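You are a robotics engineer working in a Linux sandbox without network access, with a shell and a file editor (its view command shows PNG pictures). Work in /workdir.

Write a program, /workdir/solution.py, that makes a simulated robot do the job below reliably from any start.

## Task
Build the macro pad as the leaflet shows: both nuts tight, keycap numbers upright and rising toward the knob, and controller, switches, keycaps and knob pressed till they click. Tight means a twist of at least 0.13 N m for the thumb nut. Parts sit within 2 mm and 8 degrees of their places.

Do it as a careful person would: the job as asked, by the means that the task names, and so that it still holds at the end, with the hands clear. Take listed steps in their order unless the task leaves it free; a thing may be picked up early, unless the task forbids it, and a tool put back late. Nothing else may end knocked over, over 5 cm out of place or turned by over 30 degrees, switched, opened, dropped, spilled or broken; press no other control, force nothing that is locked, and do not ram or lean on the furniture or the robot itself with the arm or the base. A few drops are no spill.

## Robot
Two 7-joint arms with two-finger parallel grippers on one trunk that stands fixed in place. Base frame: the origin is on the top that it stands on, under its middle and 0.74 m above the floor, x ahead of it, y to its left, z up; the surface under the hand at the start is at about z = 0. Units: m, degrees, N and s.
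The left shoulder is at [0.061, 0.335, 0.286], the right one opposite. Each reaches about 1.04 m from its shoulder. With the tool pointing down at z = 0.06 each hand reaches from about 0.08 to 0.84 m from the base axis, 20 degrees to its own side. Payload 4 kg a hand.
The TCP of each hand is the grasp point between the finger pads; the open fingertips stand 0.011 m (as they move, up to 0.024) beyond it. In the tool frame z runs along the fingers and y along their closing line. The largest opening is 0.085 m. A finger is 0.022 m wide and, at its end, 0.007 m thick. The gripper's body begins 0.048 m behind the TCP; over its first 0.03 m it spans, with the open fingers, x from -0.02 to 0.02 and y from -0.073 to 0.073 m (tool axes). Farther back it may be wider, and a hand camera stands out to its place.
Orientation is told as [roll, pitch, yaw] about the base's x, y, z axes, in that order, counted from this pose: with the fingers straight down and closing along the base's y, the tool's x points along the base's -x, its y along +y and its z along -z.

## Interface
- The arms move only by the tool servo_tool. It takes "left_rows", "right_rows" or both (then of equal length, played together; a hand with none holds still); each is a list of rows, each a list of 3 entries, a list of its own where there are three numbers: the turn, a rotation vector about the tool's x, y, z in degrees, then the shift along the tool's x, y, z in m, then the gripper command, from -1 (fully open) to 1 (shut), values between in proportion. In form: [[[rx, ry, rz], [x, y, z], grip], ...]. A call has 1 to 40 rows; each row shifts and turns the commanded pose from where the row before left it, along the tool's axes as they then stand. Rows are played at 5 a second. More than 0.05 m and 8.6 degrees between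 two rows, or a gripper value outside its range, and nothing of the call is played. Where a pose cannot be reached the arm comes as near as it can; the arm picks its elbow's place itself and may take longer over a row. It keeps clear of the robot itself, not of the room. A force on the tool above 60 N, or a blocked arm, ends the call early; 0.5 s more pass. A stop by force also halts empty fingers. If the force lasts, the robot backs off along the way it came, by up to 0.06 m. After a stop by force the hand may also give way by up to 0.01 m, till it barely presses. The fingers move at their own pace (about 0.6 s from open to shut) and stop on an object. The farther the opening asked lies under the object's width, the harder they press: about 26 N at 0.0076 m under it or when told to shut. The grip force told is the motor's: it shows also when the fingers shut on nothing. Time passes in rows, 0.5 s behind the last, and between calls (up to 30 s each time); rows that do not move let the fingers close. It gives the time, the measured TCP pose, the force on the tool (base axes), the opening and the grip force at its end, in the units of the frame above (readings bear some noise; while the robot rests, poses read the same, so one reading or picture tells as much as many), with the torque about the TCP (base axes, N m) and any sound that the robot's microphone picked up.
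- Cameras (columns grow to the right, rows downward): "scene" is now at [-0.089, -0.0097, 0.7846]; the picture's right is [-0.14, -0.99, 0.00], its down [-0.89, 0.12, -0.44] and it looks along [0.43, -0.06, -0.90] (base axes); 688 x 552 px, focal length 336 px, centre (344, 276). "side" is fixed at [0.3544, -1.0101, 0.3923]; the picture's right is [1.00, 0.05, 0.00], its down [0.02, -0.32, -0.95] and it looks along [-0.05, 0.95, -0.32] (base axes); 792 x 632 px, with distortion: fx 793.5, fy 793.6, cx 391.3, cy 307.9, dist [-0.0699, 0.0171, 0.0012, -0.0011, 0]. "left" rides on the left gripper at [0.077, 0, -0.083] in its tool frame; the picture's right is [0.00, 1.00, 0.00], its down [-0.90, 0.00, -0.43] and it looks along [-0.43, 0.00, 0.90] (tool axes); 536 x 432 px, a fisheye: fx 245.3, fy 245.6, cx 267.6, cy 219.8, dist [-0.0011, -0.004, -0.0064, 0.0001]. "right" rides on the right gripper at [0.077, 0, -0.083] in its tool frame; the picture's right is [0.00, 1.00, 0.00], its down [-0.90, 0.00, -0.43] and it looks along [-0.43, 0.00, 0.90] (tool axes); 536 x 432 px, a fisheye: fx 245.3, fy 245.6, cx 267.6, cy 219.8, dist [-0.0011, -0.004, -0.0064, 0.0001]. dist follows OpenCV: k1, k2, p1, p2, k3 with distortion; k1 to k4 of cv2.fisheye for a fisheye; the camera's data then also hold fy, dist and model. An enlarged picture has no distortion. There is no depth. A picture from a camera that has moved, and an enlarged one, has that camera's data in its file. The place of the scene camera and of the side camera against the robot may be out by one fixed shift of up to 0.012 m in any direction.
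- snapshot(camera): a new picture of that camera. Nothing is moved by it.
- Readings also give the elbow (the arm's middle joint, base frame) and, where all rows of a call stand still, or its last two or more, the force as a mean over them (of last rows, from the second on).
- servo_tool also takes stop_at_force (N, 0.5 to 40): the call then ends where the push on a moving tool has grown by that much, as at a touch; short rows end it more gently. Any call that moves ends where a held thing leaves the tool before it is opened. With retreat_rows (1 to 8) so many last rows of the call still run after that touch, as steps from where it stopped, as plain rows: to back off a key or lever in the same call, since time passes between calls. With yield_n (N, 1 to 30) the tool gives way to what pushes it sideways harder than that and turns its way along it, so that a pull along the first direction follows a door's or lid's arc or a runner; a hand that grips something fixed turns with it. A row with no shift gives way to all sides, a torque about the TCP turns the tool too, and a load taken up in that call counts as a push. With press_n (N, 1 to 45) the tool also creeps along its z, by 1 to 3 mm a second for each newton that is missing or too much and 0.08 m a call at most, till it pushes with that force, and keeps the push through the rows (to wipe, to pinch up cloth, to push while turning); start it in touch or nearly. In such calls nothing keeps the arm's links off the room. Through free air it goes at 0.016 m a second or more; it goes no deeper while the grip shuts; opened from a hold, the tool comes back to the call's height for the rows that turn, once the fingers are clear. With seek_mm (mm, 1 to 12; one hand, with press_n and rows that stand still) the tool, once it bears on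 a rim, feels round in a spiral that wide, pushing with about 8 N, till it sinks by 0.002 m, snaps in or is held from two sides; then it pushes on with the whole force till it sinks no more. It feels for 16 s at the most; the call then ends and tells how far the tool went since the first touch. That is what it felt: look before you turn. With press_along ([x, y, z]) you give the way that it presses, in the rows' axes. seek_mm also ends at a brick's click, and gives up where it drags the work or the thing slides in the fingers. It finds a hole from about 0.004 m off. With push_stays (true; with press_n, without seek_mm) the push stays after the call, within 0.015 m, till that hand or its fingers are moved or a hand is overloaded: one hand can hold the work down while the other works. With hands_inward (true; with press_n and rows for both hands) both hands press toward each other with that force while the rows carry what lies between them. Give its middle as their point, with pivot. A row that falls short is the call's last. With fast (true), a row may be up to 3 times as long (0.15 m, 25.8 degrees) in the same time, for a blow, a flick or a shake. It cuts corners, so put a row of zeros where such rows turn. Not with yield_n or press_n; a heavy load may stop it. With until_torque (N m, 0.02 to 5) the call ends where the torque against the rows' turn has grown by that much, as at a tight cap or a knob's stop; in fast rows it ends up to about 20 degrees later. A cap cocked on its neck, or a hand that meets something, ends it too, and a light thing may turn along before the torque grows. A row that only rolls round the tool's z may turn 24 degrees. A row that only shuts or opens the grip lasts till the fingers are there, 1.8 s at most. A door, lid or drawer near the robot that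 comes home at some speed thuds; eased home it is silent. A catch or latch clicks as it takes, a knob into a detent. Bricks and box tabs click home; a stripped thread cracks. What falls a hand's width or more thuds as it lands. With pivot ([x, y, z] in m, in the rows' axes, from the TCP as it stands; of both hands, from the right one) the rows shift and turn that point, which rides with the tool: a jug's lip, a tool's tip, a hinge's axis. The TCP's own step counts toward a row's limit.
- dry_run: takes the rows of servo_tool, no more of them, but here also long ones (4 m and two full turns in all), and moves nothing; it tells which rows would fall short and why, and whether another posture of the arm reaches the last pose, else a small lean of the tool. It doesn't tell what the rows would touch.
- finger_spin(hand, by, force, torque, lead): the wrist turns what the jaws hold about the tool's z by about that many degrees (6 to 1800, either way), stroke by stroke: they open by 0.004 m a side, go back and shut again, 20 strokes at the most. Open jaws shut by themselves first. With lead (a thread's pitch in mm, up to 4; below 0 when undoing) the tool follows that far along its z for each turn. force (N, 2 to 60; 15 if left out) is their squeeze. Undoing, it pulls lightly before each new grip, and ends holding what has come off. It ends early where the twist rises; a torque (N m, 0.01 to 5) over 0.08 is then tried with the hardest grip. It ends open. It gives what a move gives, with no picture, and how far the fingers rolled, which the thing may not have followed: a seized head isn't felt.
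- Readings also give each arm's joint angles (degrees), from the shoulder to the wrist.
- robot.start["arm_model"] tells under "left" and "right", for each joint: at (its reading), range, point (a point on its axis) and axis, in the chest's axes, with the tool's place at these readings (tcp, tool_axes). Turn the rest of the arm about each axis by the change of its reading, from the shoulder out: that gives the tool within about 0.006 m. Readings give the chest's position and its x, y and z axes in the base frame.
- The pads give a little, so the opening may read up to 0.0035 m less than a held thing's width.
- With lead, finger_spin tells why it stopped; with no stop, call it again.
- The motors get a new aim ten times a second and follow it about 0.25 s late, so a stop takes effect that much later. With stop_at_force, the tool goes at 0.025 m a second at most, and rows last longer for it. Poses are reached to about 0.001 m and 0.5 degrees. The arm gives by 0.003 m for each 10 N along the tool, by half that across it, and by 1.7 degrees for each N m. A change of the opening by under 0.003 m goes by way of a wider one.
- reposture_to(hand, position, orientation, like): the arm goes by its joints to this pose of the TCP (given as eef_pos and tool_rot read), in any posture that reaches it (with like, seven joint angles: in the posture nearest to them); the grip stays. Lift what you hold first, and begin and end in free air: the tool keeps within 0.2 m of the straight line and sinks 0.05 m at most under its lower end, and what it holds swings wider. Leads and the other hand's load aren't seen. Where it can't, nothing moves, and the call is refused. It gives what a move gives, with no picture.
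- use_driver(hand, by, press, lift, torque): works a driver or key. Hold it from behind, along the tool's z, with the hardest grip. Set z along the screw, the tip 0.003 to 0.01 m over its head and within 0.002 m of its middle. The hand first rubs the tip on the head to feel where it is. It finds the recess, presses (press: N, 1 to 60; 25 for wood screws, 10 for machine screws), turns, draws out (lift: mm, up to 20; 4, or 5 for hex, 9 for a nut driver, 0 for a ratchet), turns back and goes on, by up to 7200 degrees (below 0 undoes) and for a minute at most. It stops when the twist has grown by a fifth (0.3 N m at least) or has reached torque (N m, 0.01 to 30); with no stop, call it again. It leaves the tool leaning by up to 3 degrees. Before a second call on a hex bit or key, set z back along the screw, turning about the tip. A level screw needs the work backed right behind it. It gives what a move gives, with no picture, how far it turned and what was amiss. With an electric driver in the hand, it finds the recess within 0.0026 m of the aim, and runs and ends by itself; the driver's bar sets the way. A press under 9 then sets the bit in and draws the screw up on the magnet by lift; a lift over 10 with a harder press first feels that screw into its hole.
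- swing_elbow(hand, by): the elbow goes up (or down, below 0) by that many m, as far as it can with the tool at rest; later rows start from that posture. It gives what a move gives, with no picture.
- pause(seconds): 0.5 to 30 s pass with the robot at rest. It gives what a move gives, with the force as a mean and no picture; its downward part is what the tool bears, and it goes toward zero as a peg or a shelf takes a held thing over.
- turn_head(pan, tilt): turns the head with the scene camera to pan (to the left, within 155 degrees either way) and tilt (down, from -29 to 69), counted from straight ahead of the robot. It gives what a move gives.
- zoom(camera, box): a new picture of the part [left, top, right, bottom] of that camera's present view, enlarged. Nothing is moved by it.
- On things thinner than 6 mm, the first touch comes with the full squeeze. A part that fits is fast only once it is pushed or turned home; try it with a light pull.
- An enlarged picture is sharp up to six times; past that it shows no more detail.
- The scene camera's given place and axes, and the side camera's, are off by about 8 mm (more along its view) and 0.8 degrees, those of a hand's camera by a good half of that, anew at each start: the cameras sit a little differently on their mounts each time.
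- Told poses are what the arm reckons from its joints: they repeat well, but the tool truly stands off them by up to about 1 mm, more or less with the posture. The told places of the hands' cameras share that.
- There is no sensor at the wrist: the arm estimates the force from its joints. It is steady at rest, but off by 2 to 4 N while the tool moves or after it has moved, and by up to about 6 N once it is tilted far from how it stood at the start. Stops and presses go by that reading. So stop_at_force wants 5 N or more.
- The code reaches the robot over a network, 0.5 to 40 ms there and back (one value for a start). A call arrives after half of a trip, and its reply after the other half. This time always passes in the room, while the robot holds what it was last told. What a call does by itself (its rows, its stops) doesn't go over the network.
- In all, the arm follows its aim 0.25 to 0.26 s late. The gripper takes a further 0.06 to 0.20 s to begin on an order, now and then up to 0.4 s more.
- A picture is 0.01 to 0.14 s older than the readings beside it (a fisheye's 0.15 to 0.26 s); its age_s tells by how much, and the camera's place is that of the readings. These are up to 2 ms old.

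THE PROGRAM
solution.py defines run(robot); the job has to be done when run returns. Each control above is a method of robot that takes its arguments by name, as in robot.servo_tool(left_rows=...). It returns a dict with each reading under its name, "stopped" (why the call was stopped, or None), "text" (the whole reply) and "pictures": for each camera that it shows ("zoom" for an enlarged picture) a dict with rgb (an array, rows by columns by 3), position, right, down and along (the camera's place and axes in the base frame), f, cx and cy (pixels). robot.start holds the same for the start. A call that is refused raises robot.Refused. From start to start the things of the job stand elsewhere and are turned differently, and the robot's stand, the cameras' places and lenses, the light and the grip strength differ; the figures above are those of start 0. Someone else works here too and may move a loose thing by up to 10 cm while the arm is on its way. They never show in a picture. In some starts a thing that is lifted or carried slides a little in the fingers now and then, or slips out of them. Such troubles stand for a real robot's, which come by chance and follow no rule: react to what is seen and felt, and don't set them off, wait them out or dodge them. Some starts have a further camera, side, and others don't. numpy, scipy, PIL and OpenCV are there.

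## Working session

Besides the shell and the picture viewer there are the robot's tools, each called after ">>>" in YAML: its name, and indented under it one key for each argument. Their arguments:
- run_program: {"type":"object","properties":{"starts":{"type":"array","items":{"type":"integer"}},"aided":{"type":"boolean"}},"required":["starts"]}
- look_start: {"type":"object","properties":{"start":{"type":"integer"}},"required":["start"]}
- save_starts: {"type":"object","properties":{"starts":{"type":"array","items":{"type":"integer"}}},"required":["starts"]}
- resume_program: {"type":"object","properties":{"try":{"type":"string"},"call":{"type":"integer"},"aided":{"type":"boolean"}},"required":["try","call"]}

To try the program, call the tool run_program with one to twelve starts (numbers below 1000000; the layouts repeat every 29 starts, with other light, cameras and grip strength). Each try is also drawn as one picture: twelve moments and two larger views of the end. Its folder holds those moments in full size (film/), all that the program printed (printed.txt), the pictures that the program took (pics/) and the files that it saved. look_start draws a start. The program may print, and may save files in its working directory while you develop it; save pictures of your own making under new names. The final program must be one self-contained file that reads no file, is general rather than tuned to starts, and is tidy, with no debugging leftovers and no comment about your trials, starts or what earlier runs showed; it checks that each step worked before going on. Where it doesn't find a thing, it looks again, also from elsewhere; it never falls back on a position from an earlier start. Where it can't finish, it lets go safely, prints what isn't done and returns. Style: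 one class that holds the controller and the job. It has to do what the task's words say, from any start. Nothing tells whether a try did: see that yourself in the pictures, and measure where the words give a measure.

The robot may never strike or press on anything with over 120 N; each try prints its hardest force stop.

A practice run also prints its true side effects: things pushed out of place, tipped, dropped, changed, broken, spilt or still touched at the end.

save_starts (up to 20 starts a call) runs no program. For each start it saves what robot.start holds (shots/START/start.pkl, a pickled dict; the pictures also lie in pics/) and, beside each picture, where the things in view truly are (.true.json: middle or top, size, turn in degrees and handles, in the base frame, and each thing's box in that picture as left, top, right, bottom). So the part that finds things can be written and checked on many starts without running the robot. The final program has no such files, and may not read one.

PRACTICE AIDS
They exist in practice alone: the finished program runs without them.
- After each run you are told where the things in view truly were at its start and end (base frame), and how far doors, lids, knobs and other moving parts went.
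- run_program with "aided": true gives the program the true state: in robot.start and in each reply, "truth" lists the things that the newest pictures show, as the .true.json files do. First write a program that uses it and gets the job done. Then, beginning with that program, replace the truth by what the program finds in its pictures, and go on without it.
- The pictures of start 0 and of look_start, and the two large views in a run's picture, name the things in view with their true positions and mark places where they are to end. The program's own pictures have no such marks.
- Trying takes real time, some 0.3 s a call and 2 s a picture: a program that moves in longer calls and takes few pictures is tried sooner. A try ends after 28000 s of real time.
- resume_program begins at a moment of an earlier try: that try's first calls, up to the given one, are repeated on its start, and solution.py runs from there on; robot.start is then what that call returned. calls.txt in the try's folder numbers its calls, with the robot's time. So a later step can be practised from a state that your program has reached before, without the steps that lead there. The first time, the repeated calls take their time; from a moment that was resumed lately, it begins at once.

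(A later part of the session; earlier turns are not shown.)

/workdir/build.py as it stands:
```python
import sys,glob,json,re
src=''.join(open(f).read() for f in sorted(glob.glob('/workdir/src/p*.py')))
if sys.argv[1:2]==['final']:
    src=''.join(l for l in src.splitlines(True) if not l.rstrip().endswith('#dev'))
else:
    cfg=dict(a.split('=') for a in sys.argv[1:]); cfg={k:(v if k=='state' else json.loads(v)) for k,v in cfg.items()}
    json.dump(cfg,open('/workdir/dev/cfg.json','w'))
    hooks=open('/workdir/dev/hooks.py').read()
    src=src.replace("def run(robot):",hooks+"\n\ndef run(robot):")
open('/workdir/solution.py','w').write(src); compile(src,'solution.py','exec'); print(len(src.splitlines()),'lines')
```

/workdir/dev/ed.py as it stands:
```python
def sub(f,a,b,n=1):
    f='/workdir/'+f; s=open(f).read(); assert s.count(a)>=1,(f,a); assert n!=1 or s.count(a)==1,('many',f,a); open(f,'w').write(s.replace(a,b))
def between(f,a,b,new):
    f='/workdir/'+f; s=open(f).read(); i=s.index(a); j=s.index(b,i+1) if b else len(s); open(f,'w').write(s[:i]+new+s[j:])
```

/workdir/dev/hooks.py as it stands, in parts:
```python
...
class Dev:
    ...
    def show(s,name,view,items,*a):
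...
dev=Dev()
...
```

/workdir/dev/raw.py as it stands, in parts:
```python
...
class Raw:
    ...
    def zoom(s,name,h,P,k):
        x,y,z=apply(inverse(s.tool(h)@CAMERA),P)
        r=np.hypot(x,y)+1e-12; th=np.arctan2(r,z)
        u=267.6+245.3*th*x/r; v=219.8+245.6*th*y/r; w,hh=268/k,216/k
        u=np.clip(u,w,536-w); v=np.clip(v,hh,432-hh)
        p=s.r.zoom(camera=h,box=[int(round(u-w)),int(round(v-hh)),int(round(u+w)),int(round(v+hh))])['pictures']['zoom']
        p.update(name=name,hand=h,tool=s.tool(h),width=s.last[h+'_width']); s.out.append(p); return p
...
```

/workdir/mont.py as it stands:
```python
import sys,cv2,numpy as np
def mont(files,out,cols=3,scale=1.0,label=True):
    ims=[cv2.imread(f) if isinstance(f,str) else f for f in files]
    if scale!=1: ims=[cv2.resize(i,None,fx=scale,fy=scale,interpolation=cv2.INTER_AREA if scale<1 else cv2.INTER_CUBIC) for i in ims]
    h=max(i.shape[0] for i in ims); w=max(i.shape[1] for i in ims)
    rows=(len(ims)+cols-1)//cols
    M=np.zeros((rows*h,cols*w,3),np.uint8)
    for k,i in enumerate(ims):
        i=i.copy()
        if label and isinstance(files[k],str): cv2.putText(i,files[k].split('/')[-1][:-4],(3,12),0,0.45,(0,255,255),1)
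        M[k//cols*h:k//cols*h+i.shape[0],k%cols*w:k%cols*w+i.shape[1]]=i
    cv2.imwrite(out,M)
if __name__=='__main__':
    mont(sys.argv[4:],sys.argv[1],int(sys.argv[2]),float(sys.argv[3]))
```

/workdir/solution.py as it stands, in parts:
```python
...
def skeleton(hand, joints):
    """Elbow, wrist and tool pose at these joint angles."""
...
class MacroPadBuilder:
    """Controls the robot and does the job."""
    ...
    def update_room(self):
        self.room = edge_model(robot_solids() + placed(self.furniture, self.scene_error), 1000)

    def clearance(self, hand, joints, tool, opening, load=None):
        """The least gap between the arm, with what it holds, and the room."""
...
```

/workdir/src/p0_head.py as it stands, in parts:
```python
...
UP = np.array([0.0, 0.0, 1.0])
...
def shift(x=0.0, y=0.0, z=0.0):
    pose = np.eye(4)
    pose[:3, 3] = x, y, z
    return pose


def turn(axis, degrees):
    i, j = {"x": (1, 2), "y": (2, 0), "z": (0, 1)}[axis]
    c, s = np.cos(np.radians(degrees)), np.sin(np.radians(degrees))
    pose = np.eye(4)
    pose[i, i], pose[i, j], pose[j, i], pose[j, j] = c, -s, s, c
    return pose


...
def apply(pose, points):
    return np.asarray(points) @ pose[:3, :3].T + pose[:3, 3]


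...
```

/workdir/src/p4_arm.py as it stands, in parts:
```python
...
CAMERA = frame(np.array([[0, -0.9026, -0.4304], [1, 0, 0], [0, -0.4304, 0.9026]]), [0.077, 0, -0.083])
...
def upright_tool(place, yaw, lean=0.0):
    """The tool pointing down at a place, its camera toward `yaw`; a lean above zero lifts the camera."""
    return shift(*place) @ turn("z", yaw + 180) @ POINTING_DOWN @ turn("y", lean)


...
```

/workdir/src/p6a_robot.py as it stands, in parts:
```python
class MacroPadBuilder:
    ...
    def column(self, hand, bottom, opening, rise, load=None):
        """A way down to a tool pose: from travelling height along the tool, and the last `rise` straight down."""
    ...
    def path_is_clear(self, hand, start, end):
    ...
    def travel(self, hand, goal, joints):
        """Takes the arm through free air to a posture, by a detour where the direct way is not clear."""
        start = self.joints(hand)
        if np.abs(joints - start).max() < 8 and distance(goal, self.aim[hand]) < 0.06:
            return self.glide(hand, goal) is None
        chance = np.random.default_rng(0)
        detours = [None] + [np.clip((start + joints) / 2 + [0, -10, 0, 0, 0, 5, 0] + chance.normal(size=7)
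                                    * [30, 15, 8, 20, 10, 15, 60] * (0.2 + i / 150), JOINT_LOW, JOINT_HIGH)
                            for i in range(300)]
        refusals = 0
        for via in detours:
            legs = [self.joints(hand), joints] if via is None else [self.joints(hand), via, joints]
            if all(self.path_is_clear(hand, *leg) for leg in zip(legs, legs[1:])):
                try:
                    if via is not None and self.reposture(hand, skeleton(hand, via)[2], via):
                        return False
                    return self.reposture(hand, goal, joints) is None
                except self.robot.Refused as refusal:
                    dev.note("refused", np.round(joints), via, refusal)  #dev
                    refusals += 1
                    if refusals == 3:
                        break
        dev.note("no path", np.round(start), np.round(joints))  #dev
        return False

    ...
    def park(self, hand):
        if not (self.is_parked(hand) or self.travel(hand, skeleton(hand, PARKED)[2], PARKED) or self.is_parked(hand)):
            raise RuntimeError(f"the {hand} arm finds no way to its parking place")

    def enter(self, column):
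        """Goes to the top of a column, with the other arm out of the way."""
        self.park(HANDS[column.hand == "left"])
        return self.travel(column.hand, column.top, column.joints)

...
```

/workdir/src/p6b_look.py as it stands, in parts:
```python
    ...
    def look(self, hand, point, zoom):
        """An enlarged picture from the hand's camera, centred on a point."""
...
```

```bash
cd /workdir; grep -v 'TEXT\|refused\|no path' runs/016_start2/log.txt | sed -n '/===== 5/,/===== 11/p' | cut -c1-170 | head -150
```

```text
c434 t512 r338 ===== 5 switch
c438 t517 r343 438_switch 0.155 0.703 0.912 [465.8 -233.2 7.8] yaw 6.9 tilt 30.2
c439 t517 r344 439_switch 0.149 0.643 0.470 [485.6 -176.5 7.9] yaw 10.3 tilt 32.0
c443 t523 r351 443_switch 0.699 0.719 0.818 [161.9 139.9 9.4] yaw -88.0 tilt 31.6
c443 t523 r351 grasp right (0 1.956 32) 0.002 0.778 0.228 1.450 0.008 [76 48 -42 100 64 74 -147]
c448 t538 r362 448_close 0.633 [161.8 140.4 8.2] yaw -88.0 tilt 31.0
c450 t542 r364 down None [0.36 -0.38 0.28] (2.600 -1.500 -0.800)
c451 t543 r365 shut 0.015 28.400 (2.400 -1.800 -0.600)
c456 t546 r371 456_held 0.469 [-0.19 -0.94 0.15] [4.63 -0.88 -3.17] 0.015
c456 t546 r371 seating 0.229 0.004 0.018 [58 31 -0 107 -4 46 -145] 174.792
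c460 t553 r381 460_held 0.441 [-0.49 0.16 -0.90] [-1.97 -0.55 -1.57] 0.015
c463 t556 r387 463_held 0.459 [-0.08 0.12 0.32] [-1.80 1.99 -1.80] 0.015
c463 t556 r387 463_pad 0.681 [-0.07 0.58 -0.05] [265.6 -25.2 -0.2] yaw -87.1 tilt 0.1
c466 t560 r393 set in None [-0.44 0.11 3.21] (1.200 -1.400 3.100)
c468 t561 r397 468_held 0.341 [9.70 -0.13 -9.01] [-0.98 22.10 -1.28] 0.015
c468 t561 r397 off False 0.358 2.807 0.074 0.017
c469 t563 r399 seating 0.014 0.003 0.020 [60 30 -0 111 -1 41 -153] 178.732
c472 t564 r402 472_held 0.444 [0.03 0.34 -0.33] [-0.98 -0.10 -0.75] 0.015
c472 t564 r402 472_pad 0.646 [-0.02 0.03 0.00] [265.6 -25.1 -0.2] yaw -87.1 tilt 0.1
c477 t570 r409 set in None [-0.26 0.16 3.33] (-0.500 -1.600 3.800)
c479 t571 r413 479_held 0.346 [9.52 -0.42 -7.49] [-0.04 27.69 -0.80] 0.015
c479 t571 r413 off False 0.303 3.228 0.133 0.188
c480 t572 r415 seating 0.014 0.003 0.020 [61 29 -0 111 0 40 -156] 179.175
c483 t574 r419 483_held 0.491 [0.11 0.56 0.47] [1.00 0.07 -0.09] 0.015
c483 t574 r419 483_pad 0.659 [0.19 0.08 -0.04] [265.8 -25.1 -0.2] yaw -87.1 tilt 0.1
c486 t578 r426 set in None [0.15 0.32 3.62] (-0.700 -1.200 2.500)
c488 t579 r430 488_held 0.416 [-1.13 0.32 0.99] [1.16 -1.00 0.32] 0.015
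c488 t579 r430 off False 0.401 3.617 0.150 0.024
c489 t581 r433 seating 0.014 0.003 0.020 [60 30 -0 111 -1 41 -154] 178.692
c492 t583 r436 492_held 0.508 [-0.45 0.19 0.71] [0.93 -0.02 0.22] 0.015
c492 t583 r436 492_pad 0.646 [-0.14 0.03 -0.13] [265.6 -25.0 -0.3] yaw -87.1 tilt 0.1
c494 t586 r440 set in None [-0.14 0.12 3.36] (1.200 -0.400 1.600)
c496 t587 r443 496_held 0.416 [-0.64 0.28 0.17] [0.20 -1.01 -0.04] 0.015
c496 t587 r443 off False 0.120 3.359 0.121 0.289
c497 t589 r446 seating 0.020 0.003 0.020 [59 30 -0 110 -2 41 -152] 177.892
c500 t590 r450 500_held 0.515 [0.11 0.02 -0.12] [-0.00 0.01 0.17] 0.015
c500 t590 r450 500_pad 0.646 [0.12 0.19 0.08] [265.7 -24.8 -0.3] yaw -87.0 tilt 0.1
c502 t593 r454 set in None [-0.53 0.29 3.61] (0.100 1.500 2.700)
c504 t594 r458 504_held 0.434 [3.33 0.60 7.77] [2.60 51.99 -3.64] 0.015
c504 t594 r458 off False 0.437 3.611 0.061 0.047
c505 t596 r461 seating 0.022 0.003 0.020 [59 30 -0 110 -2 41 -152] 177.890
c508 t598 r465 508_held 0.519 [-0.04 0.10 -0.06] [0.03 -0.01 -0.16] 0.015
c508 t598 r465 508_pad 0.660 [-0.20 -0.27 0.12] [265.6 -25.1 -0.1] yaw -87.1 tilt 0.1
c513 t603 r470 set in None [-0.53 -0.05 3.23] (0.900 0.300 4.000)
c515 t604 r474 515_held 0.414 [-0.71 0.18 0.49] [0.32 -0.85 -0.17] 0.015
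c515 t604 r474 off False 0.430 3.230 0.097 0.239
c529 t622 r495 529_switch 0.678 0.665 0.783 [341.3 1.7 7.7] yaw -173.4 tilt 30.3
c529 t622 r495 grasp right (0 -83.442 30) 0.002 0.781 0.221 0.400 0.019 [64 51 -0 75 16 81 -153]
c534 t629 r501 534_close 0.689 [341.1 1.3 7.8] yaw -173.4 tilt 30.3
c539 t634 r504 down None [0.16 -0.25 -0.84] (3.400 1.000 -1.200)
c540 t635 r505 shut 0.013 28.500 (2.900 0.500 1.800)
c545 t639 r509 545_held 0.726 [-0.27 -0.39 0.39] [-0.06 -1.26 0.01] 0.013
c545 t639 r509 seating 0.080 0.001 0.021 [61 30 -0 111 0 40 -148] 179.112
c549 t644 r514 549_held 0.757 [-0.69 0.29 0.43] [-0.27 -0.29 -0.07] 0.013
c552 t646 r517 552_held 0.722 [0.62 -0.34 0.25] [0.24 0.99 0.03] 0.013
c552 t646 r517 552_pad 0.703 [0.13 -0.11 0.03] [265.7 -25.2 -0.1] yaw -87.1 tilt 0.1
c557 t651 r521 set in None [-0.24 -0.07 -0.06] (1.900 -0.700 1.200)
c559 t652 r523 559_held 0.620 [-0.34 0.33 -0.48] [-0.21 0.37 -0.09] 0.013
c559 t652 r523 off True 0.418 0.412 0.331 0.144
c564 t658 r528 press None -1.045 (-2.400 -1.500 15.700)
c565 t659 r531 press stopped in row 6 (right -0.745 (0.100 -1.200 3.300)
c569 t662 r534 569_pad 0.732 [-0.25 0.43 -0.31] [265.4 -24.8 -0.4] yaw -87.2 tilt 0.3
c569 t662 r534 569_seated 0.481 [0.6 0.1 1.9] yaw 0.1 tilt 0.5
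c570 t664 r535 ===== 6 switch
c574 t666 r539 574_switch 0.792 0.779 0.794 [169.0 -33.2 8.5] yaw 22.8 tilt 29.5
c574 t666 r539 grasp left (0 112.801 30) 0.002 0.778 0.219 0.987 0.020 [52 55 -37 78 21 86 156]
c580 t688 r556 580_close 0.668 [168.5 -35.2 7.7] yaw 22.9 tilt 30.5
c582 t691 r557 down None [-0.27 -0.06 -0.11] (1.100 1.000 0.300)
c583 t692 r558 shut 0.015 28.500 (1.300 0.800 0.100)
c588 t696 r565 588_held 0.535 [-0.05 -0.85 -1.27] [-0.09 -0.24 4.85] 0.015
c601 t719 r592 601_switch 0.859 0.761 0.778 [339.4 21.5 8.4] yaw 1.5 tilt 30.2
c601 t719 r592 grasp left (0 91.501 30) 0.000 0.667 0.451 1.016 0.019 [70 52 19 76 1 79 -147]
c606 t733 r602 606_close 0.717 [338.0 20.8 8.2] yaw 1.4 tilt 30.9
c608 t736 r604 down None [0.38 -0.34 -0.36] (2.900 0.300 0.400)
c609 t737 r605 shut 0.013 28.600 (1.900 -0.600 1.200)
c614 t741 r610 614_held 0.754 [-0.50 -0.80 0.38] [-0.23 -2.03 -0.24] 0.013
c614 t741 r610 seating 0.293 0.001 0.022 [58 28 0 114 0 39 -151] 178.712
c618 t746 r617 618_held 0.707 [0.57 -0.38 0.16] [-0.12 0.18 -0.19] 0.013
c621 t748 r620 621_held 0.794 [0.44 0.17 0.26] [0.08 -0.14 0.22] 0.013
c621 t748 r620 621_pad 0.679 [-0.18 -1.96 0.02] [265.2 -26.8 -0.4] yaw -87.1 tilt 0.2
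c626 t753 r626 set in None [-0.16 0.00 1.86] (-0.100 0.500 4.200)
c628 t754 r629 628_held 0.682 [0.30 0.01 -0.51] [0.02 0.82 -0.09] 0.013
c628 t754 r629 off True 0.240 2.374 0.694 0.490
c634 t761 r637 press None -2.735 (-0.400 3.300 15.600)
c635 t763 r640 press stopped in row 6 (left -2.435 (1.300 1.400 3.900)
c639 t766 r644 639_pad 0.715 [0.06 -0.36 0.40] [265.3 -27.1 0.0] yaw -87.1 tilt 0.3
c639 t766 r644 639_seated 0.581 [-0.3 0.0 1.2] yaw -0.3 tilt 1.6
c640 t767 r644 ===== 7 switch
c644 t770 r647 644_switch 0.798 0.664 0.698 [198.4 51.2 8.3] yaw -45.1 tilt 30.6
c644 t770 r648 grasp left (0 44.921 31) 0.002 0.778 0.223 1.283 0.006 [90 36 0 111 25 59 -153]
c648 t775 r652 648_close 0.713 [198.3 51.5 8.6] yaw -45.1 tilt 31.3
c650 t778 r654 down None [0.42 0.50 -0.80] (1.700 0.400 1.500)
c651 t779 r655 shut 0.013 28.800 (2.500 0.000 4.100)
c656 t782 r659 656_held 0.709 [0.02 -0.49 0.34] [-0.71 -1.35 -0.32] 0.013
c656 t782 r659 seating 0.361 0.002 0.021 [59 29 0 113 -0 37 28] 178.757
c660 t794 r671 660_held 0.716 [0.34 0.11 0.85] [0.44 0.01 0.42] 0.013
c663 t796 r673 663_held 0.727 [0.18 -0.09 -0.23] [-0.19 0.80 -0.16] 0.013
c663 t796 r674 663_pad 0.727 [1.31 0.49 0.69] [266.6 -26.6 0.7] yaw -87.1 tilt 0.1
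c665 t799 r676 set in None [-0.43 -0.00 1.11] (1.100 0.500 3.700)
c667 t800 r678 667_held 0.665 [-0.04 0.30 0.12] [0.48 0.10 0.07] 0.013
c667 t800 r678 off True 0.053 0.888 0.384 0.158
c672 t805 r683 press None -1.995 (-0.300 2.100 16.700)
c673 t807 r685 press stopped in row 6 (left -1.695 (0.600 0.300 3.300)
c677 t810 r688 677_pad 0.681 [-0.23 0.10 -0.18] [266.4 -26.5 0.5] yaw -87.1 tilt 0.1
c677 t810 r688 677_seated 0.515 [0.6 0.0 1.4] yaw 0.8 tilt 0.4
c678 t811 r689 ===== 8 switch
c682 t814 r692 682_switch 0.692 0.659 0.782 [131.2 -124.6 8.2] yaw 168.5 tilt 30.4
c682 t814 r692 grasp left (0 258.517 30) 0.002 0.782 0.225 1.066 0.013 [68 26 0 135 70 -17 -39]
c686 t822 r697 686_close 0.715 [131.1 -124.1 7.6] yaw 168.4 tilt 30.4
c688 t825 r699 down None [0.21 -0.22 -0.13] (-0.100 -0.800 2.600)
c689 t826 r699 shut 0.015 28.800 (-0.400 -0.600 2.300)
c694 t830 r704 694_held 0.679 [0.13 -0.52 -0.98] [-0.95 -0.05 0.98] 0.015
c697 t838 r720 STOP reposture_to stopped (left hand): the force on the tool passed its limit at 62 N (the readings are from after the stop); the commanded pose is now the
c708 t856 r737 708_switch 0.671 0.692 0.772 [426.2 -73.7 8.5] yaw -109.0 tilt 30.2
c708 t856 r738 grasp right (0 -19.003 30) 0.002 0.781 0.218 1.426 0.008 [60 31 -0 120 56 36 -128]
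c713 t876 r751 713_close 0.660 [424.9 -72.4 8.2] yaw -109.2 tilt 30.2
c715 t879 r754 down None [-0.02 -0.21 -0.04] (4.300 -1.100 0.200)
c716 t880 r755 shut 0.013 28.700 (2.800 -1.500 3.500)
c721 t884 r762 721_held 0.630 [-0.11 -1.05 0.67] [-0.36 -1.38 -0.18] 0.013
c721 t884 r762 seating 0.107 0.001 0.026 [55 26 -0 119 1 36 -143] 178.914
c725 t889 r770 725_held 0.683 [-0.66 0.67 0.43] [0.15 -0.05 0.03] 0.013
c728 t891 r773 728_held 0.713 [-0.11 0.05 -0.06] [0.17 0.90 0.11] 0.013
c728 t891 r774 728_pad 0.678 [-0.58 1.55 -0.25] [265.8 -25.0 0.3] yaw -87.2 tilt 0.0
c733 t896 r780 set in None [-0.11 -0.03 0.91] (0.700 0.000 4.200)
c735 t897 r783 735_held 0.654 [-0.21 0.04 -0.02] [-0.01 0.06 -0.09] 0.013
c735 t897 r783 off True 0.248 0.928 0.230 0.095
c740 t903 r790 press None -2.194 (0.800 -2.800 19.300)
c741 t905 r794 press stopped in row 6 (right -1.894 (1.500 -0.400 3.900)
c745 t908 r798 745_pad 0.657 [-0.14 -0.16 -0.15] [265.7 -25.1 0.1] yaw -87.1 tilt 0.1
c745 t908 r798 745_seated 0.489 [0.6 0.1 1.3] yaw -0.5 tilt 0.5
c746 t909 r799 ===== 9 switch
c750 t912 r804 750_switch 0.821 0.741 0.767 [200.0 104.3 8.6] yaw -39.1 tilt 30.7
c750 t912 r804 grasp left (0 -129.110 -21) 0.002 0.393 1.770 2.272 0.019 [81 26 0 125 22 46 30]
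c755 t931 r820 755_close 0.742 [200.7 101.7 8.2] yaw -39.2 tilt 31.4
c757 t934 r822 down None [0.12 0.20 0.31] (0.500 0.700 0.900)
c758 t935 r822 shut 0.015 28.800 (0.700 0.600 1.100)
c763 t939 r828 763_held 0.739 [-0.02 -0.80 0.09] [1.80 0.50 1.11] 0.015
c763 t939 r828 seating 0.080 0.003 0.021 [56 28 0 115 -13 30 41] 169.893
c767 t944 r835 767_held 0.755 [-0.41 0.76 0.09] [-0.16 -0.21 -0.29] 0.015
c770 t946 r838 770_held 0.748 [-0.36 -0.53 -0.19] [-0.45 0.06 -0.45] 0.015
c770 t946 r839 770_pad 0.730 [1.13 -1.09 0.31] [266.8 -26.2 0.4] yaw -87.1 tilt 0.1
c772 t948 r843 set in None [-0.22 -0.39 1.97] (0.400 0.300 0.900)
c774 t949 r850 774_held 0.634 [0.31 -0.02 -0.17] [0.21 -0.21 -0.02] 0.015
c774 t949 r850 off True 0.592 2.188 0.116 0.280
c782 t958 r866 press None -3.020 (-0.500 3.100 14.300)
c783 t960 r870 press stopped in row 6 (left -2.720 (0.200 0.200 3.600)
c787 t963 r874 787_pad 0.660 [-0.17 -0.14 0.21] [266.6 -26.4 0.6] yaw -87.1 tilt 0.1
c787 t963 r874 787_seated 0.526 [0.3 0.0 1.0] yaw -0.5 tilt 1.3
c788 t964 r875 ===== 10 switch
c792 t969 r880 792_switch 0.827 0.756 0.744 [353.5 229.2 8.6] yaw -40.5 tilt 31.0
```

```bash
cd /workdir/runs/016_start2/dbg; python3 /workdir/mont.py /tmp/m.png 3 0.9 456_held.jpg 463_held.jpg 468_held.jpg 588_held.jpg 569_seated.jpg 884_seated.jpg
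```

```text
(no output)
```

View /tmp/m.png

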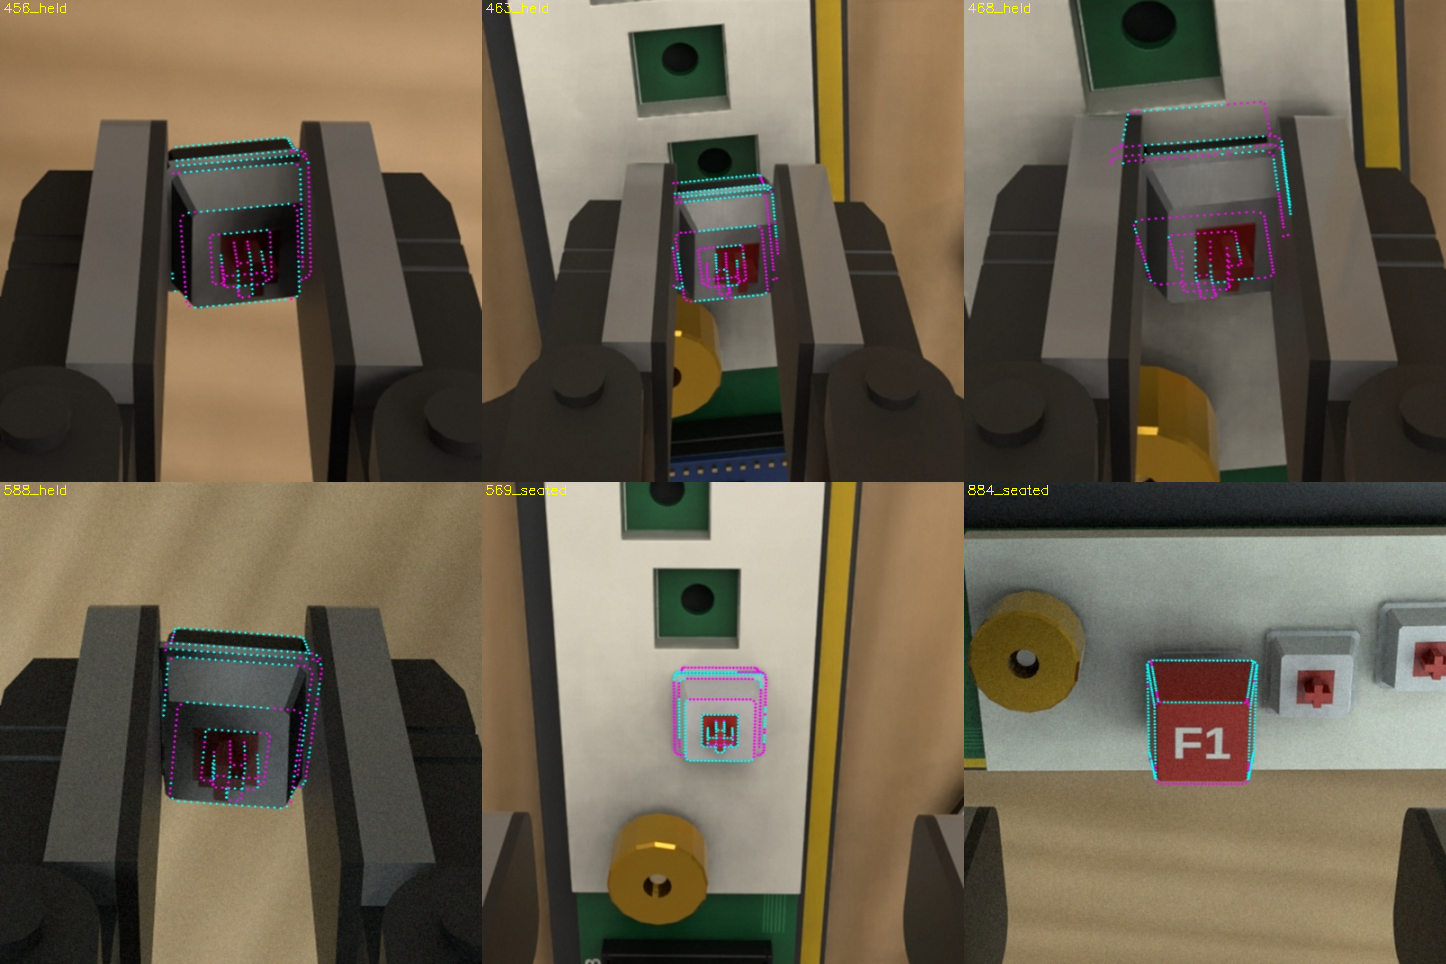

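```bash
cd /workdir; grep -n 'refused\|no path' runs/016_start2/log.txt | cut -c1-190 | awk 'NR<=14'; grep -c refused runs/016_start2/log.txt; grep 'refused\|no path' runs/016_start2/log.txt | awk '{print $1}' | uniq -c; grep -h 'refused' runs/01[0-5]*/log.txt | cut -c1-200 | head
```

```text
228:c696 t831 r707 refused [61 52 0 74 15 83 23] [44.91 29.07 0.38 102.41 53.76 36.95 -15.40] it found no way there; nothing moved
229:c696 t831 r707 refused [61 52 0 74 15 83 23] [41.93 36.91 -5.31 105.42 51.96 49.49 -28.77] it found no way there; nothing moved
230:c696 t831 r707 refused [61 52 0 74 15 83 23] [41.52 37.79 1.97 107.81 46.51 38.55 -28.88] it found no way there; nothing moved
231:c696 t831 r707 no path [62 22 -7 133 88 -14 -58] [61 52 0 74 15 83 23]
232:c696 t831 r707 refused [62 54 0 69 14 86 23] [93.55 23.11 -5.12 91.64 49.84 41.16 3.10] it found no way there; nothing moved
233:c696 t831 r708 refused [62 54 0 69 14 86 23] [45.37 30.12 0.38 100.01 53.51 38.35 -15.42] it found no way there; nothing moved
234:c696 t831 r708 refused [62 54 0 69 14 86 23] [37.65 44.04 -5.19 91.78 59.25 40.81 -29.23] it found no way there; nothing moved
235:c696 t831 r708 no path [62 22 -7 133 88 -14 -58] [62 54 0 69 14 86 23]
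236:c696 t831 r708 refused [51 54 0 70 5 88 7] [50.32 36.14 -0.19 100.18 44.64 36.12 -42.62] it found no way there; nothing moved
237:c696 t831 r708 refused [51 54 0 70 5 88 7] [39.77 30.00 0.38 100.29 48.71 39.50 -23.20] it found no way there; nothing moved
238:c696 t831 r709 refused [51 54 0 70 5 88 7] [49.98 33.80 2.55 89.33 43.25 50.18 -1.39] it found no way there; nothing moved
239:c696 t831 r709 no path [62 22 -7 133 88 -14 -58] [51 54 0 70 5 88 7]
240:c696 t831 r709 refused [63 56 0 64 14 89 23] [64.18 42.81 -6.02 103.24 50.38 46.09 -17.65] it found no way there; nothing moved
241:c696 t831 r709 refused [63 56 0 64 14 89 23] [93.98 24.23 -5.12 89.08 49.62 42.66 3.10] it found no way there; nothing moved
35
     46 c696
c258 t304 r22 refused [61 40 -0 95 -0 45 150] None it found no way there; nothing moved
c258 t304 r22 refused [61 40 -0 95 -0 45 150] [54.12 21.37 0.07 112.57 -0.07 42.17 119.90] it found no way there; nothing moved
c258 t304 r22 refused [61 40 -0 95 -0 45 150] [59.24 19.58 -3.04 109.57 1.09 33.88 101.54] it found no way there; nothing moved
```

```bash
cd /workdir; sed -n '220,228p;262,283p' runs/016_start2/log.txt | cut -c1-200; cat > dev/t_path2.py <<'EOF'
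import sys,pickle,glob
exec(open('/workdir/solution.py').read())
np.set_printoptions(precision=3,suppress=True,linewidth=170)
d=pickle.load(open('runs/016_start2/state_678.pkl','rb'))
b=MacroPadBuilder.__new__(MacroPadBuilder); vars(b).update(d); b.update_room()
hand='left'
for a,c in [([62,22,-7,133,88,-14,-58],[61,52,0,74,15,83,23]),([62,22,-7,133,88,-14,-58],[44.91,29.07,0.38,102.41,53.76,36.95,-15.40])]:
    for q in np.linspace(a,c,7): 
        T=skeleton(hand,q)[2]; print('   ',q.round(),T[:3,3],T[:3,2],b.clearance(hand,q,T,0.015))
    print()
EOF
python3 dev/t_path2.py
```

```text
c677 t810 r688 677_seated 0.515 [0.6 0.0 1.4] yaw 0.8 tilt 0.4
c678 t811 r689 ===== 8 switch
c682 t814 r692 682_switch 0.692 0.659 0.782 [131.2 -124.6 8.2] yaw 168.5 tilt 30.4
c682 t814 r692 grasp left (0 258.517 30) 0.002 0.782 0.225 1.066 0.013 [68 26 0 135 70 -17 -39]
c686 t822 r697 686_close 0.715 [131.1 -124.1 7.6] yaw 168.4 tilt 30.4
c688 t825 r699 down None [0.21 -0.22 -0.13] (-0.100 -0.800 2.600)
c689 t826 r699 shut 0.015 28.800 (-0.400 -0.600 2.300)
c694 t830 r704 694_held 0.679 [0.13 -0.52 -0.98] [-0.95 -0.05 0.98] 0.015
c696 t831 r707 refused [61 52 0 74 15 83 23] [44.91 29.07 0.38 102.41 53.76 36.95 -15.40] it found no way there; nothing moved
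c696 t831 r714 refused [46 47 0 85 8 79 11] [34.13 34.52 -5.31 110.92 48.36 47.53 -34.93] it found no way there; nothing moved
c696 t831 r714 no path [62 22 -7 133 88 -14 -58] [46 47 0 85 8 79 11]
c696 t831 r715 refused [69 50 40 91 -16 77 35] [59.25 34.57 19.75 111.04 34.29 30.69 -28.81] it found no way there; nothing moved
c696 t831 r715 refused [69 50 40 91 -16 77 35] [48.70 28.43 20.32 111.14 38.36 34.06 -9.40] it found no way there; nothing moved
c696 t831 r715 refused [69 50 40 91 -16 77 35] [58.90 32.23 22.49 100.18 32.90 44.74 12.42] it found no way there; nothing moved
c696 t831 r715 no path [62 22 -7 133 88 -14 -58] [69 50 40 91 -16 77 35]
c696 t831 r715 refused [68 49 41 95 -15 75 37] [51.49 26.85 15.34 107.26 33.24 37.09 -3.68] it found no way there; nothing moved
c696 t831 r716 refused [68 49 41 95 -15 75 37] [58.95 34.04 20.11 112.59 34.62 29.57 -27.93] it found no way there; nothing moved
c696 t831 r716 refused [68 49 41 95 -15 75 37] [48.40 27.90 20.68 112.70 38.69 32.94 -8.52] it found no way there; nothing moved
c696 t831 r716 no path [62 22 -7 133 88 -14 -58] [68 49 41 95 -15 75 37]
c696 t831 r716 refused [75 49 20 85 -14 82 8] [50.11 32.80 11.83 98.33 32.43 27.92 -49.04] it found no way there; nothing moved
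c696 t831 r717 refused [75 49 20 85 -14 82 8] [100.11 20.50 4.86 99.36 35.84 39.02 -4.18] it found no way there; nothing moved
c697 t838 r720 TEXT reposture_to (stops so far: 1, the hardest at 62 N)
c697 t838 r720 STOP reposture_to stopped (left hand): the force on the tool passed its limit at 62 N (the readings are from after the stop); the commanded pose is now the measured one
c698 t844 r726 TEXT reposture_to (stops so far: 1, the hardest at 62 N)
c699 t845 r727 TEXT servo_tool (stops so far: 1, the hardest at 62 N)
c700 t848 r729 TEXT servo_tool (stops so far: 1, the hardest at 62 N)
c701 t849 r730 TEXT servo_tool (stops so far: 1, the hardest at 62 N)
c702 t850 r730 TEXT servo_tool (stops so far: 1, the hardest at 62 N)
c703 t851 r731 TEXT servo_tool (stops so far: 1, the hardest at 62 N)
c704 t853 r732 TEXT reposture_to (stops so far: 1, the hardest at 62 N)
c705 t856 r735 TEXT reposture_to (stops so far: 1, the hardest at 62 N)
    [ 62.  22.  -7. 133.  88. -14. -58.] [ 0.137 -0.091  0.125] [-0.108 -0.494 -0.863] 0.032083274896676894
    [ 62.  27.  -6. 123.  76.   2. -44.] [ 0.258 -0.128  0.119] [ 0.188 -0.453 -0.871] 0.03377421815138604
    [ 62.  32.  -5. 113.  64.  18. -31.] [ 0.353 -0.123  0.115] [ 0.399 -0.288 -0.871] 0.02654345554504961
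    [ 62.  37.  -4. 104.  52.  34. -18.] [ 0.408 -0.092  0.109] [ 0.48  -0.049 -0.876] 0.018226329051160284
    [61. 42. -2. 94. 39. 51. -4.] [ 0.42  -0.055  0.1  ] [ 0.423  0.198 -0.884] 0.008886137024355034
    [61. 47. -1. 84. 27. 67. 10.] [ 0.394 -0.027  0.094] [ 0.248  0.4   -0.882] 0.011166499844405153
    [61. 52.  0. 74. 15. 83. 23.] [ 0.344 -0.018  0.098] [-0.001  0.531 -0.847] 0.020333615816733375

    [ 62.  22.  -7. 133.  88. -14. -58.] [ 0.137 -0.091  0.125] [-0.108 -0.494 -0.863] 0.032083274896676894
    [ 59.  23.  -6. 128.  82.  -6. -51.] [ 0.231 -0.11   0.132] [ 0.096 -0.502 -0.86 ] 0.03853392403531519
    [ 56.  24.  -5. 123.  77.   3. -44.] [ 0.321 -0.107  0.144] [ 0.283 -0.452 -0.846] 0.037138818957106245
    [ 53.  26.  -3. 118.  71.  11. -37.] [ 0.402 -0.085  0.158] [ 0.435 -0.353 -0.828] 0.035678861207712464
    [ 51.  27.  -2. 113.  65.  20. -30.] [ 0.47  -0.049  0.172] [ 0.542 -0.219 -0.811] 0.03415466825739011
    [ 48.  28.  -1. 108.  59.  28. -22.] [ 0.522 -0.002  0.187] [ 0.598 -0.065 -0.799] 0.018839192722752147
    [ 45.  29.   0. 102.  54.  37. -15.] [0.559 0.049 0.2  ] [ 0.601  0.092 -0.794] -0.01021148388749265
```

```bash
cd /workdir; cat >> dev/exp.py <<'EOF'
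def exp6(b):
    place=np.array([0.465,-0.233,0.01]); hand='right'; b.park('left'); out=[]
    for yaw,lean,h in [(0,0,0.16),(90,0,0.12),(180,25,0.12),(270,-25,0.12),(180,-30,0.10)]:
        tool=upright_tool((0,0,0),yaw,lean); sight=apply(tool@turn('y',-10),UP)
        tool=shift(*(place-sight*(h+0.04)-apply(tool,CAMERA[:3,3])))@tool
        col=b.column(hand,tool,0.05,0)
        if col is None or not b.enter(col): print('no',yaw); continue
        v=b.look(hand,place,6); dev.show('knob',v,[])
        for t in b.reading.get('truth',[]) if 0 else []: pass
        r=b.robot.zoom(camera=hand,box=[200,150,340,290])
        for t in r.get('truth',[]):
            if 'knob' in t['name'] or 'cap' in t['name']: print(t)
    print(b.reading.keys())
    place=apply(b.pad,(0.112,0,0.03))
    for yaw,lean,h in [(0,0,0.12),(90,-25,0.10),(180,-25,0.12),(270,-30,0.10)]:
        tool=upright_tool((0,0,0),yaw,lean); sight=apply(tool@turn('y',-10),UP)
        tool=shift(*(place-sight*(h+0.04)-apply(tool,CAMERA[:3,3])))@tool
        col=b.column(hand,tool,0.05,0)
        if col is None or not b.enter(col): print('no',yaw); continue
        v=b.look(hand,place,6); dev.show('shaft',v,[(b.assembly,b.pad)])
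EOF
python3 - <<'EOF'
exec(open('/workdir/dev/ed.py').read())
sub('/workdir/src/p6a_robot.py',"""            if all(self.path_is_clear(hand, *leg) for leg in zip(legs, legs[1:])):""","""            if via is not None and self.clearance(hand, via, skeleton(hand, via)[2], 0.05) < 0.025:
                continue
            if all(self.path_is_clear(hand, *leg) for leg in zip(legs, legs[1:])):""")
EOF
python3 build.py state=/workdir/runs/016_start2/state_678.pkl exp=6 call=678 save=false
```

```text
1618 linesTraceback (most recent call last):
  File "<stdin>", line 2, in <module>
  File "<string>", line 2, in sub
FileNotFoundError: [Errno 2] No such file or directory: '/workdir//workdir/src/p6a_robot.py'
```

>>> resume_program:
  try: "016_start2"
  call: 678
  aided: true

```text
start 2: the program ran to its end; ended at 855 s after 24 calls; force stops 0; side effects: none; picture: runs/018_start2/film.png
truly, at the start (base frame, m): macro pad base middle [0.269, -0.031, 0.017], turned -89.0 degrees; circuit board middle [0.39, 0.079, 0.023], turned -90.0 degrees; switch plate middle [0.353, -0.165, 0.014], turned -90.0 degrees; thumb nut middle [0.38, -0.402, 0.006], turned 149.0 degrees; thumb nut middle [0.094, -0.075, 0.006], turned -163.0 degrees; blue controller middle [0.203, 0.372, 0.006], turned -133.0 degrees; key switch middle [0.131, -0.124, 0.008], turned -101.0 degrees; key switch middle [0.2, 0.103, 0.008], turned 51.0 degrees; key switch middle [0.352, 0.229, 0.008], turned 49.0 degrees; key switch middle [0.162, 0.139, 0.008], turned 2.0 degrees; key switch middle [0.169, -0.035, 0.008], turned 113.0 degrees; key switch middle [0.199, 0.051, 0.008], turned 45.0 degrees; red keycap middle [0.326, -0.303, 0.006], turned -67.0 degrees; orange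 keycap middle [0.385, -0.305, 0.006], turned 6.0 degrees; yellow keycap middle [0.193, -0.358, 0.006], turned -113.0 degrees; green keycap middle [0.463, -0.342, 0.006], turned -71.0 degrees
truly, at the end (base frame, m): macro pad base middle [0.266, -0.026, 0.017], turned -87.0 degrees; circuit board middle [0.266, -0.026, 0.029], turned -87.0 degrees; switch plate middle [0.266, -0.026, 0.022], turned -87.0 degrees; thumb nut middle [0.274, -0.102, 0.03], turned -177.0 degrees; thumb nut middle [0.267, 0.05, 0.03], turned -153.0 degrees; blue controller middle [0.261, 0.086, 0.026], turned -87.0 degrees; key switch middle [0.131, -0.124, 0.008], turned -101.0 degrees; key switch middle [0.2, 0.103, 0.008], turned 51.0 degrees; key switch middle [0.352, 0.229, 0.008], turned 49.0 degrees; key switch middle [0.258, 0.021, 0.026], turned -87.0 degrees; key switch middle [0.263, 0.002, 0.026], turned -87.0 degrees; key switch middle [0.269, -0.017, 0.026], turned -86.0 degrees; red keycap middle [0.326, -0.303, 0.006], turned -67.0 degrees; orange keycap middle [0.385, -0.305, 0.006], turned 6.0 degrees; yellow keycap middle [0.193, -0.358, 0.006], turned -113.0 degrees; green keycap middle [0.463, -0.342, 0.006], turned -71.0 degrees
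yaw': 6.0, 'tilt': 0, 'foot_top_z': [0.0, 0.012]}
{'name': 'yellow keycap', 'centre': [0.193, -0.358, 0.006], 'size': [0.018, 0.018, 0.012], 'yaw': -113.0, 'tilt': 0, 'foot_top_z': [0.0, 0.012]}
{'name': 'green keycap', 'centre': [0.463, -0.342, 0.006], 'size': [0.018, 0.018, 0.012], 'yaw': -71.0, 'tilt': 0, 'foot_top_z': [0.0, 0.012]}
{'name': 'red keycap', 'centre': [0.326, -0.303, 0.006], 'size': [0.018, 0.018, 0.012], 'yaw': -67.0, 'tilt': 0, 'foot_top_z': [0.0, 0.012]}
{'name': 'orange keycap', 'centre': [0.385, -0.305, 0.006], 'size': [0.018, 0.018, 0.012], 'yaw': 6.0, 'tilt': 0, 'foot_top_z': [0.0, 0.012]}
{'name': 'yellow keycap', 'centre': [0.193, -0.358, 0.006], 'size': [0.018, 0.018, 0.012], 'yaw': -113.0, 'tilt': 0, 'foot_top_z': [0.0, 0.012]}
{'name': 'green keycap', 'centre': [0.463, -0.342, 0.006], 'size': [0.018, 0.018, 0.012], 'yaw': -71.0, 'tilt': 0, 'foot_top_z': [0.0, 0.012]}
no 180
{'name': 'red keycap', 'centre': [0.326, -0.303, 0.006], 'size': [0.018, 0.018, 0.012], 'yaw': -67.0, 'tilt': 0, 'foot_top_z': [0.0, 0.012]}
{'name': 'orange keycap', 'centre': [0.385, -0.305, 0.006], 'size': [0.018, 0.018, 0.012], 'yaw': 6.0, 'tilt': 0, 'foot_top_z': [0.0, 0.012]}
{'name': 'yellow keycap', 'centre': [0.193, -0.358, 0.006], 'size': [0.018, 0.018, 0.012], 'yaw': -113.0, 'tilt': 0, 'foot_top_z': [0.0, 0.012]}
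{'name': 'green keycap', 'centre': [0.463, -0.342, 0.006], 'size': [0.018, 0.018, 0.012], 'yaw': -71.0, 'tilt': 0, 'foot_top_z': [0.0, 0.012]}
{'name': 'red keycap', 'centre': [0.326, -0.303, 0.006], 'size': [0.018, 0.018, 0.012], 'yaw': -67.0, 'tilt': 0, 'foot_top_z': [0.0, 0.012]}
{'name': 'orange keycap', 'centre': [0.385, -0.305, 0.006], 'size': [0.018, 0.018, 0.012], 'yaw': 6.0, 'tilt': 0, 'foot_top_z': [0.0, 0.012]}
{'name': 'yellow keycap', 'centre': [0.193, -0.358, 0.006], 'size': [0.018, 0.018, 0.012], 'yaw': -113.0, 'tilt': 0, 'foot_top_z': [0.0, 0.012]}
{'name': 'green keycap', 'centre': [0.463, -0.342, 0.006], 'size': [0.018, 0.018, 0.012], 'yaw': -71.0, 'tilt': 0, 'foot_top_z': [0.0, 0.012]}
dict_keys(['stopped', 'text', 't', 'left_eef_pos', 'left_tool_rot', 'left_wrist_force', 'left_mean force', 'left_moment', 'left_width', 'left_grasp_force', 'left_joint angles', 'left_elbow', 'right_eef_pos', 'right_tool_rot', 'right_wrist_force', 'right_mean force', 'right_moment', 'right_width', 'right_grasp_force', 'right_joint angles', 'right_elbow', 'chest position', 'chest axes', 'head pan, tilt', 'truth', 'pictures'])
no 180
no 270
```

```bash
cd /workdir; cat dev/ed.py; sed -n '40,200p' dev/lib.py | grep -n 'def \|"""' ; cd runs/018_start2/dbg; python3 /workdir/mont.py /tmp/m.png 3 0.85 *.jpg
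```

```text
def sub(f,a,b,n=1):
    f='/workdir/'+f; s=open(f).read(); assert s.count(a)>=1,(f,a); assert n!=1 or s.count(a)==1,('many',f,a); open(f,'w').write(s.replace(a,b))
def between(f,a,b,new):
    f='/workdir/'+f; s=open(f).read(); i=s.index(a); j=s.index(b,i+1) if b else len(s); open(f,'w').write(s[:i]+new+s[j:])
25:def load_dbg(path):
28:def bundle2(build,dims,free,pose,views,reaches=(8,5,3,2,1.5,1.2),vs=(0.4,0.03),lee=(5,5,0.5,.01,.01,20),dsig=1.0,quiet=False):
```

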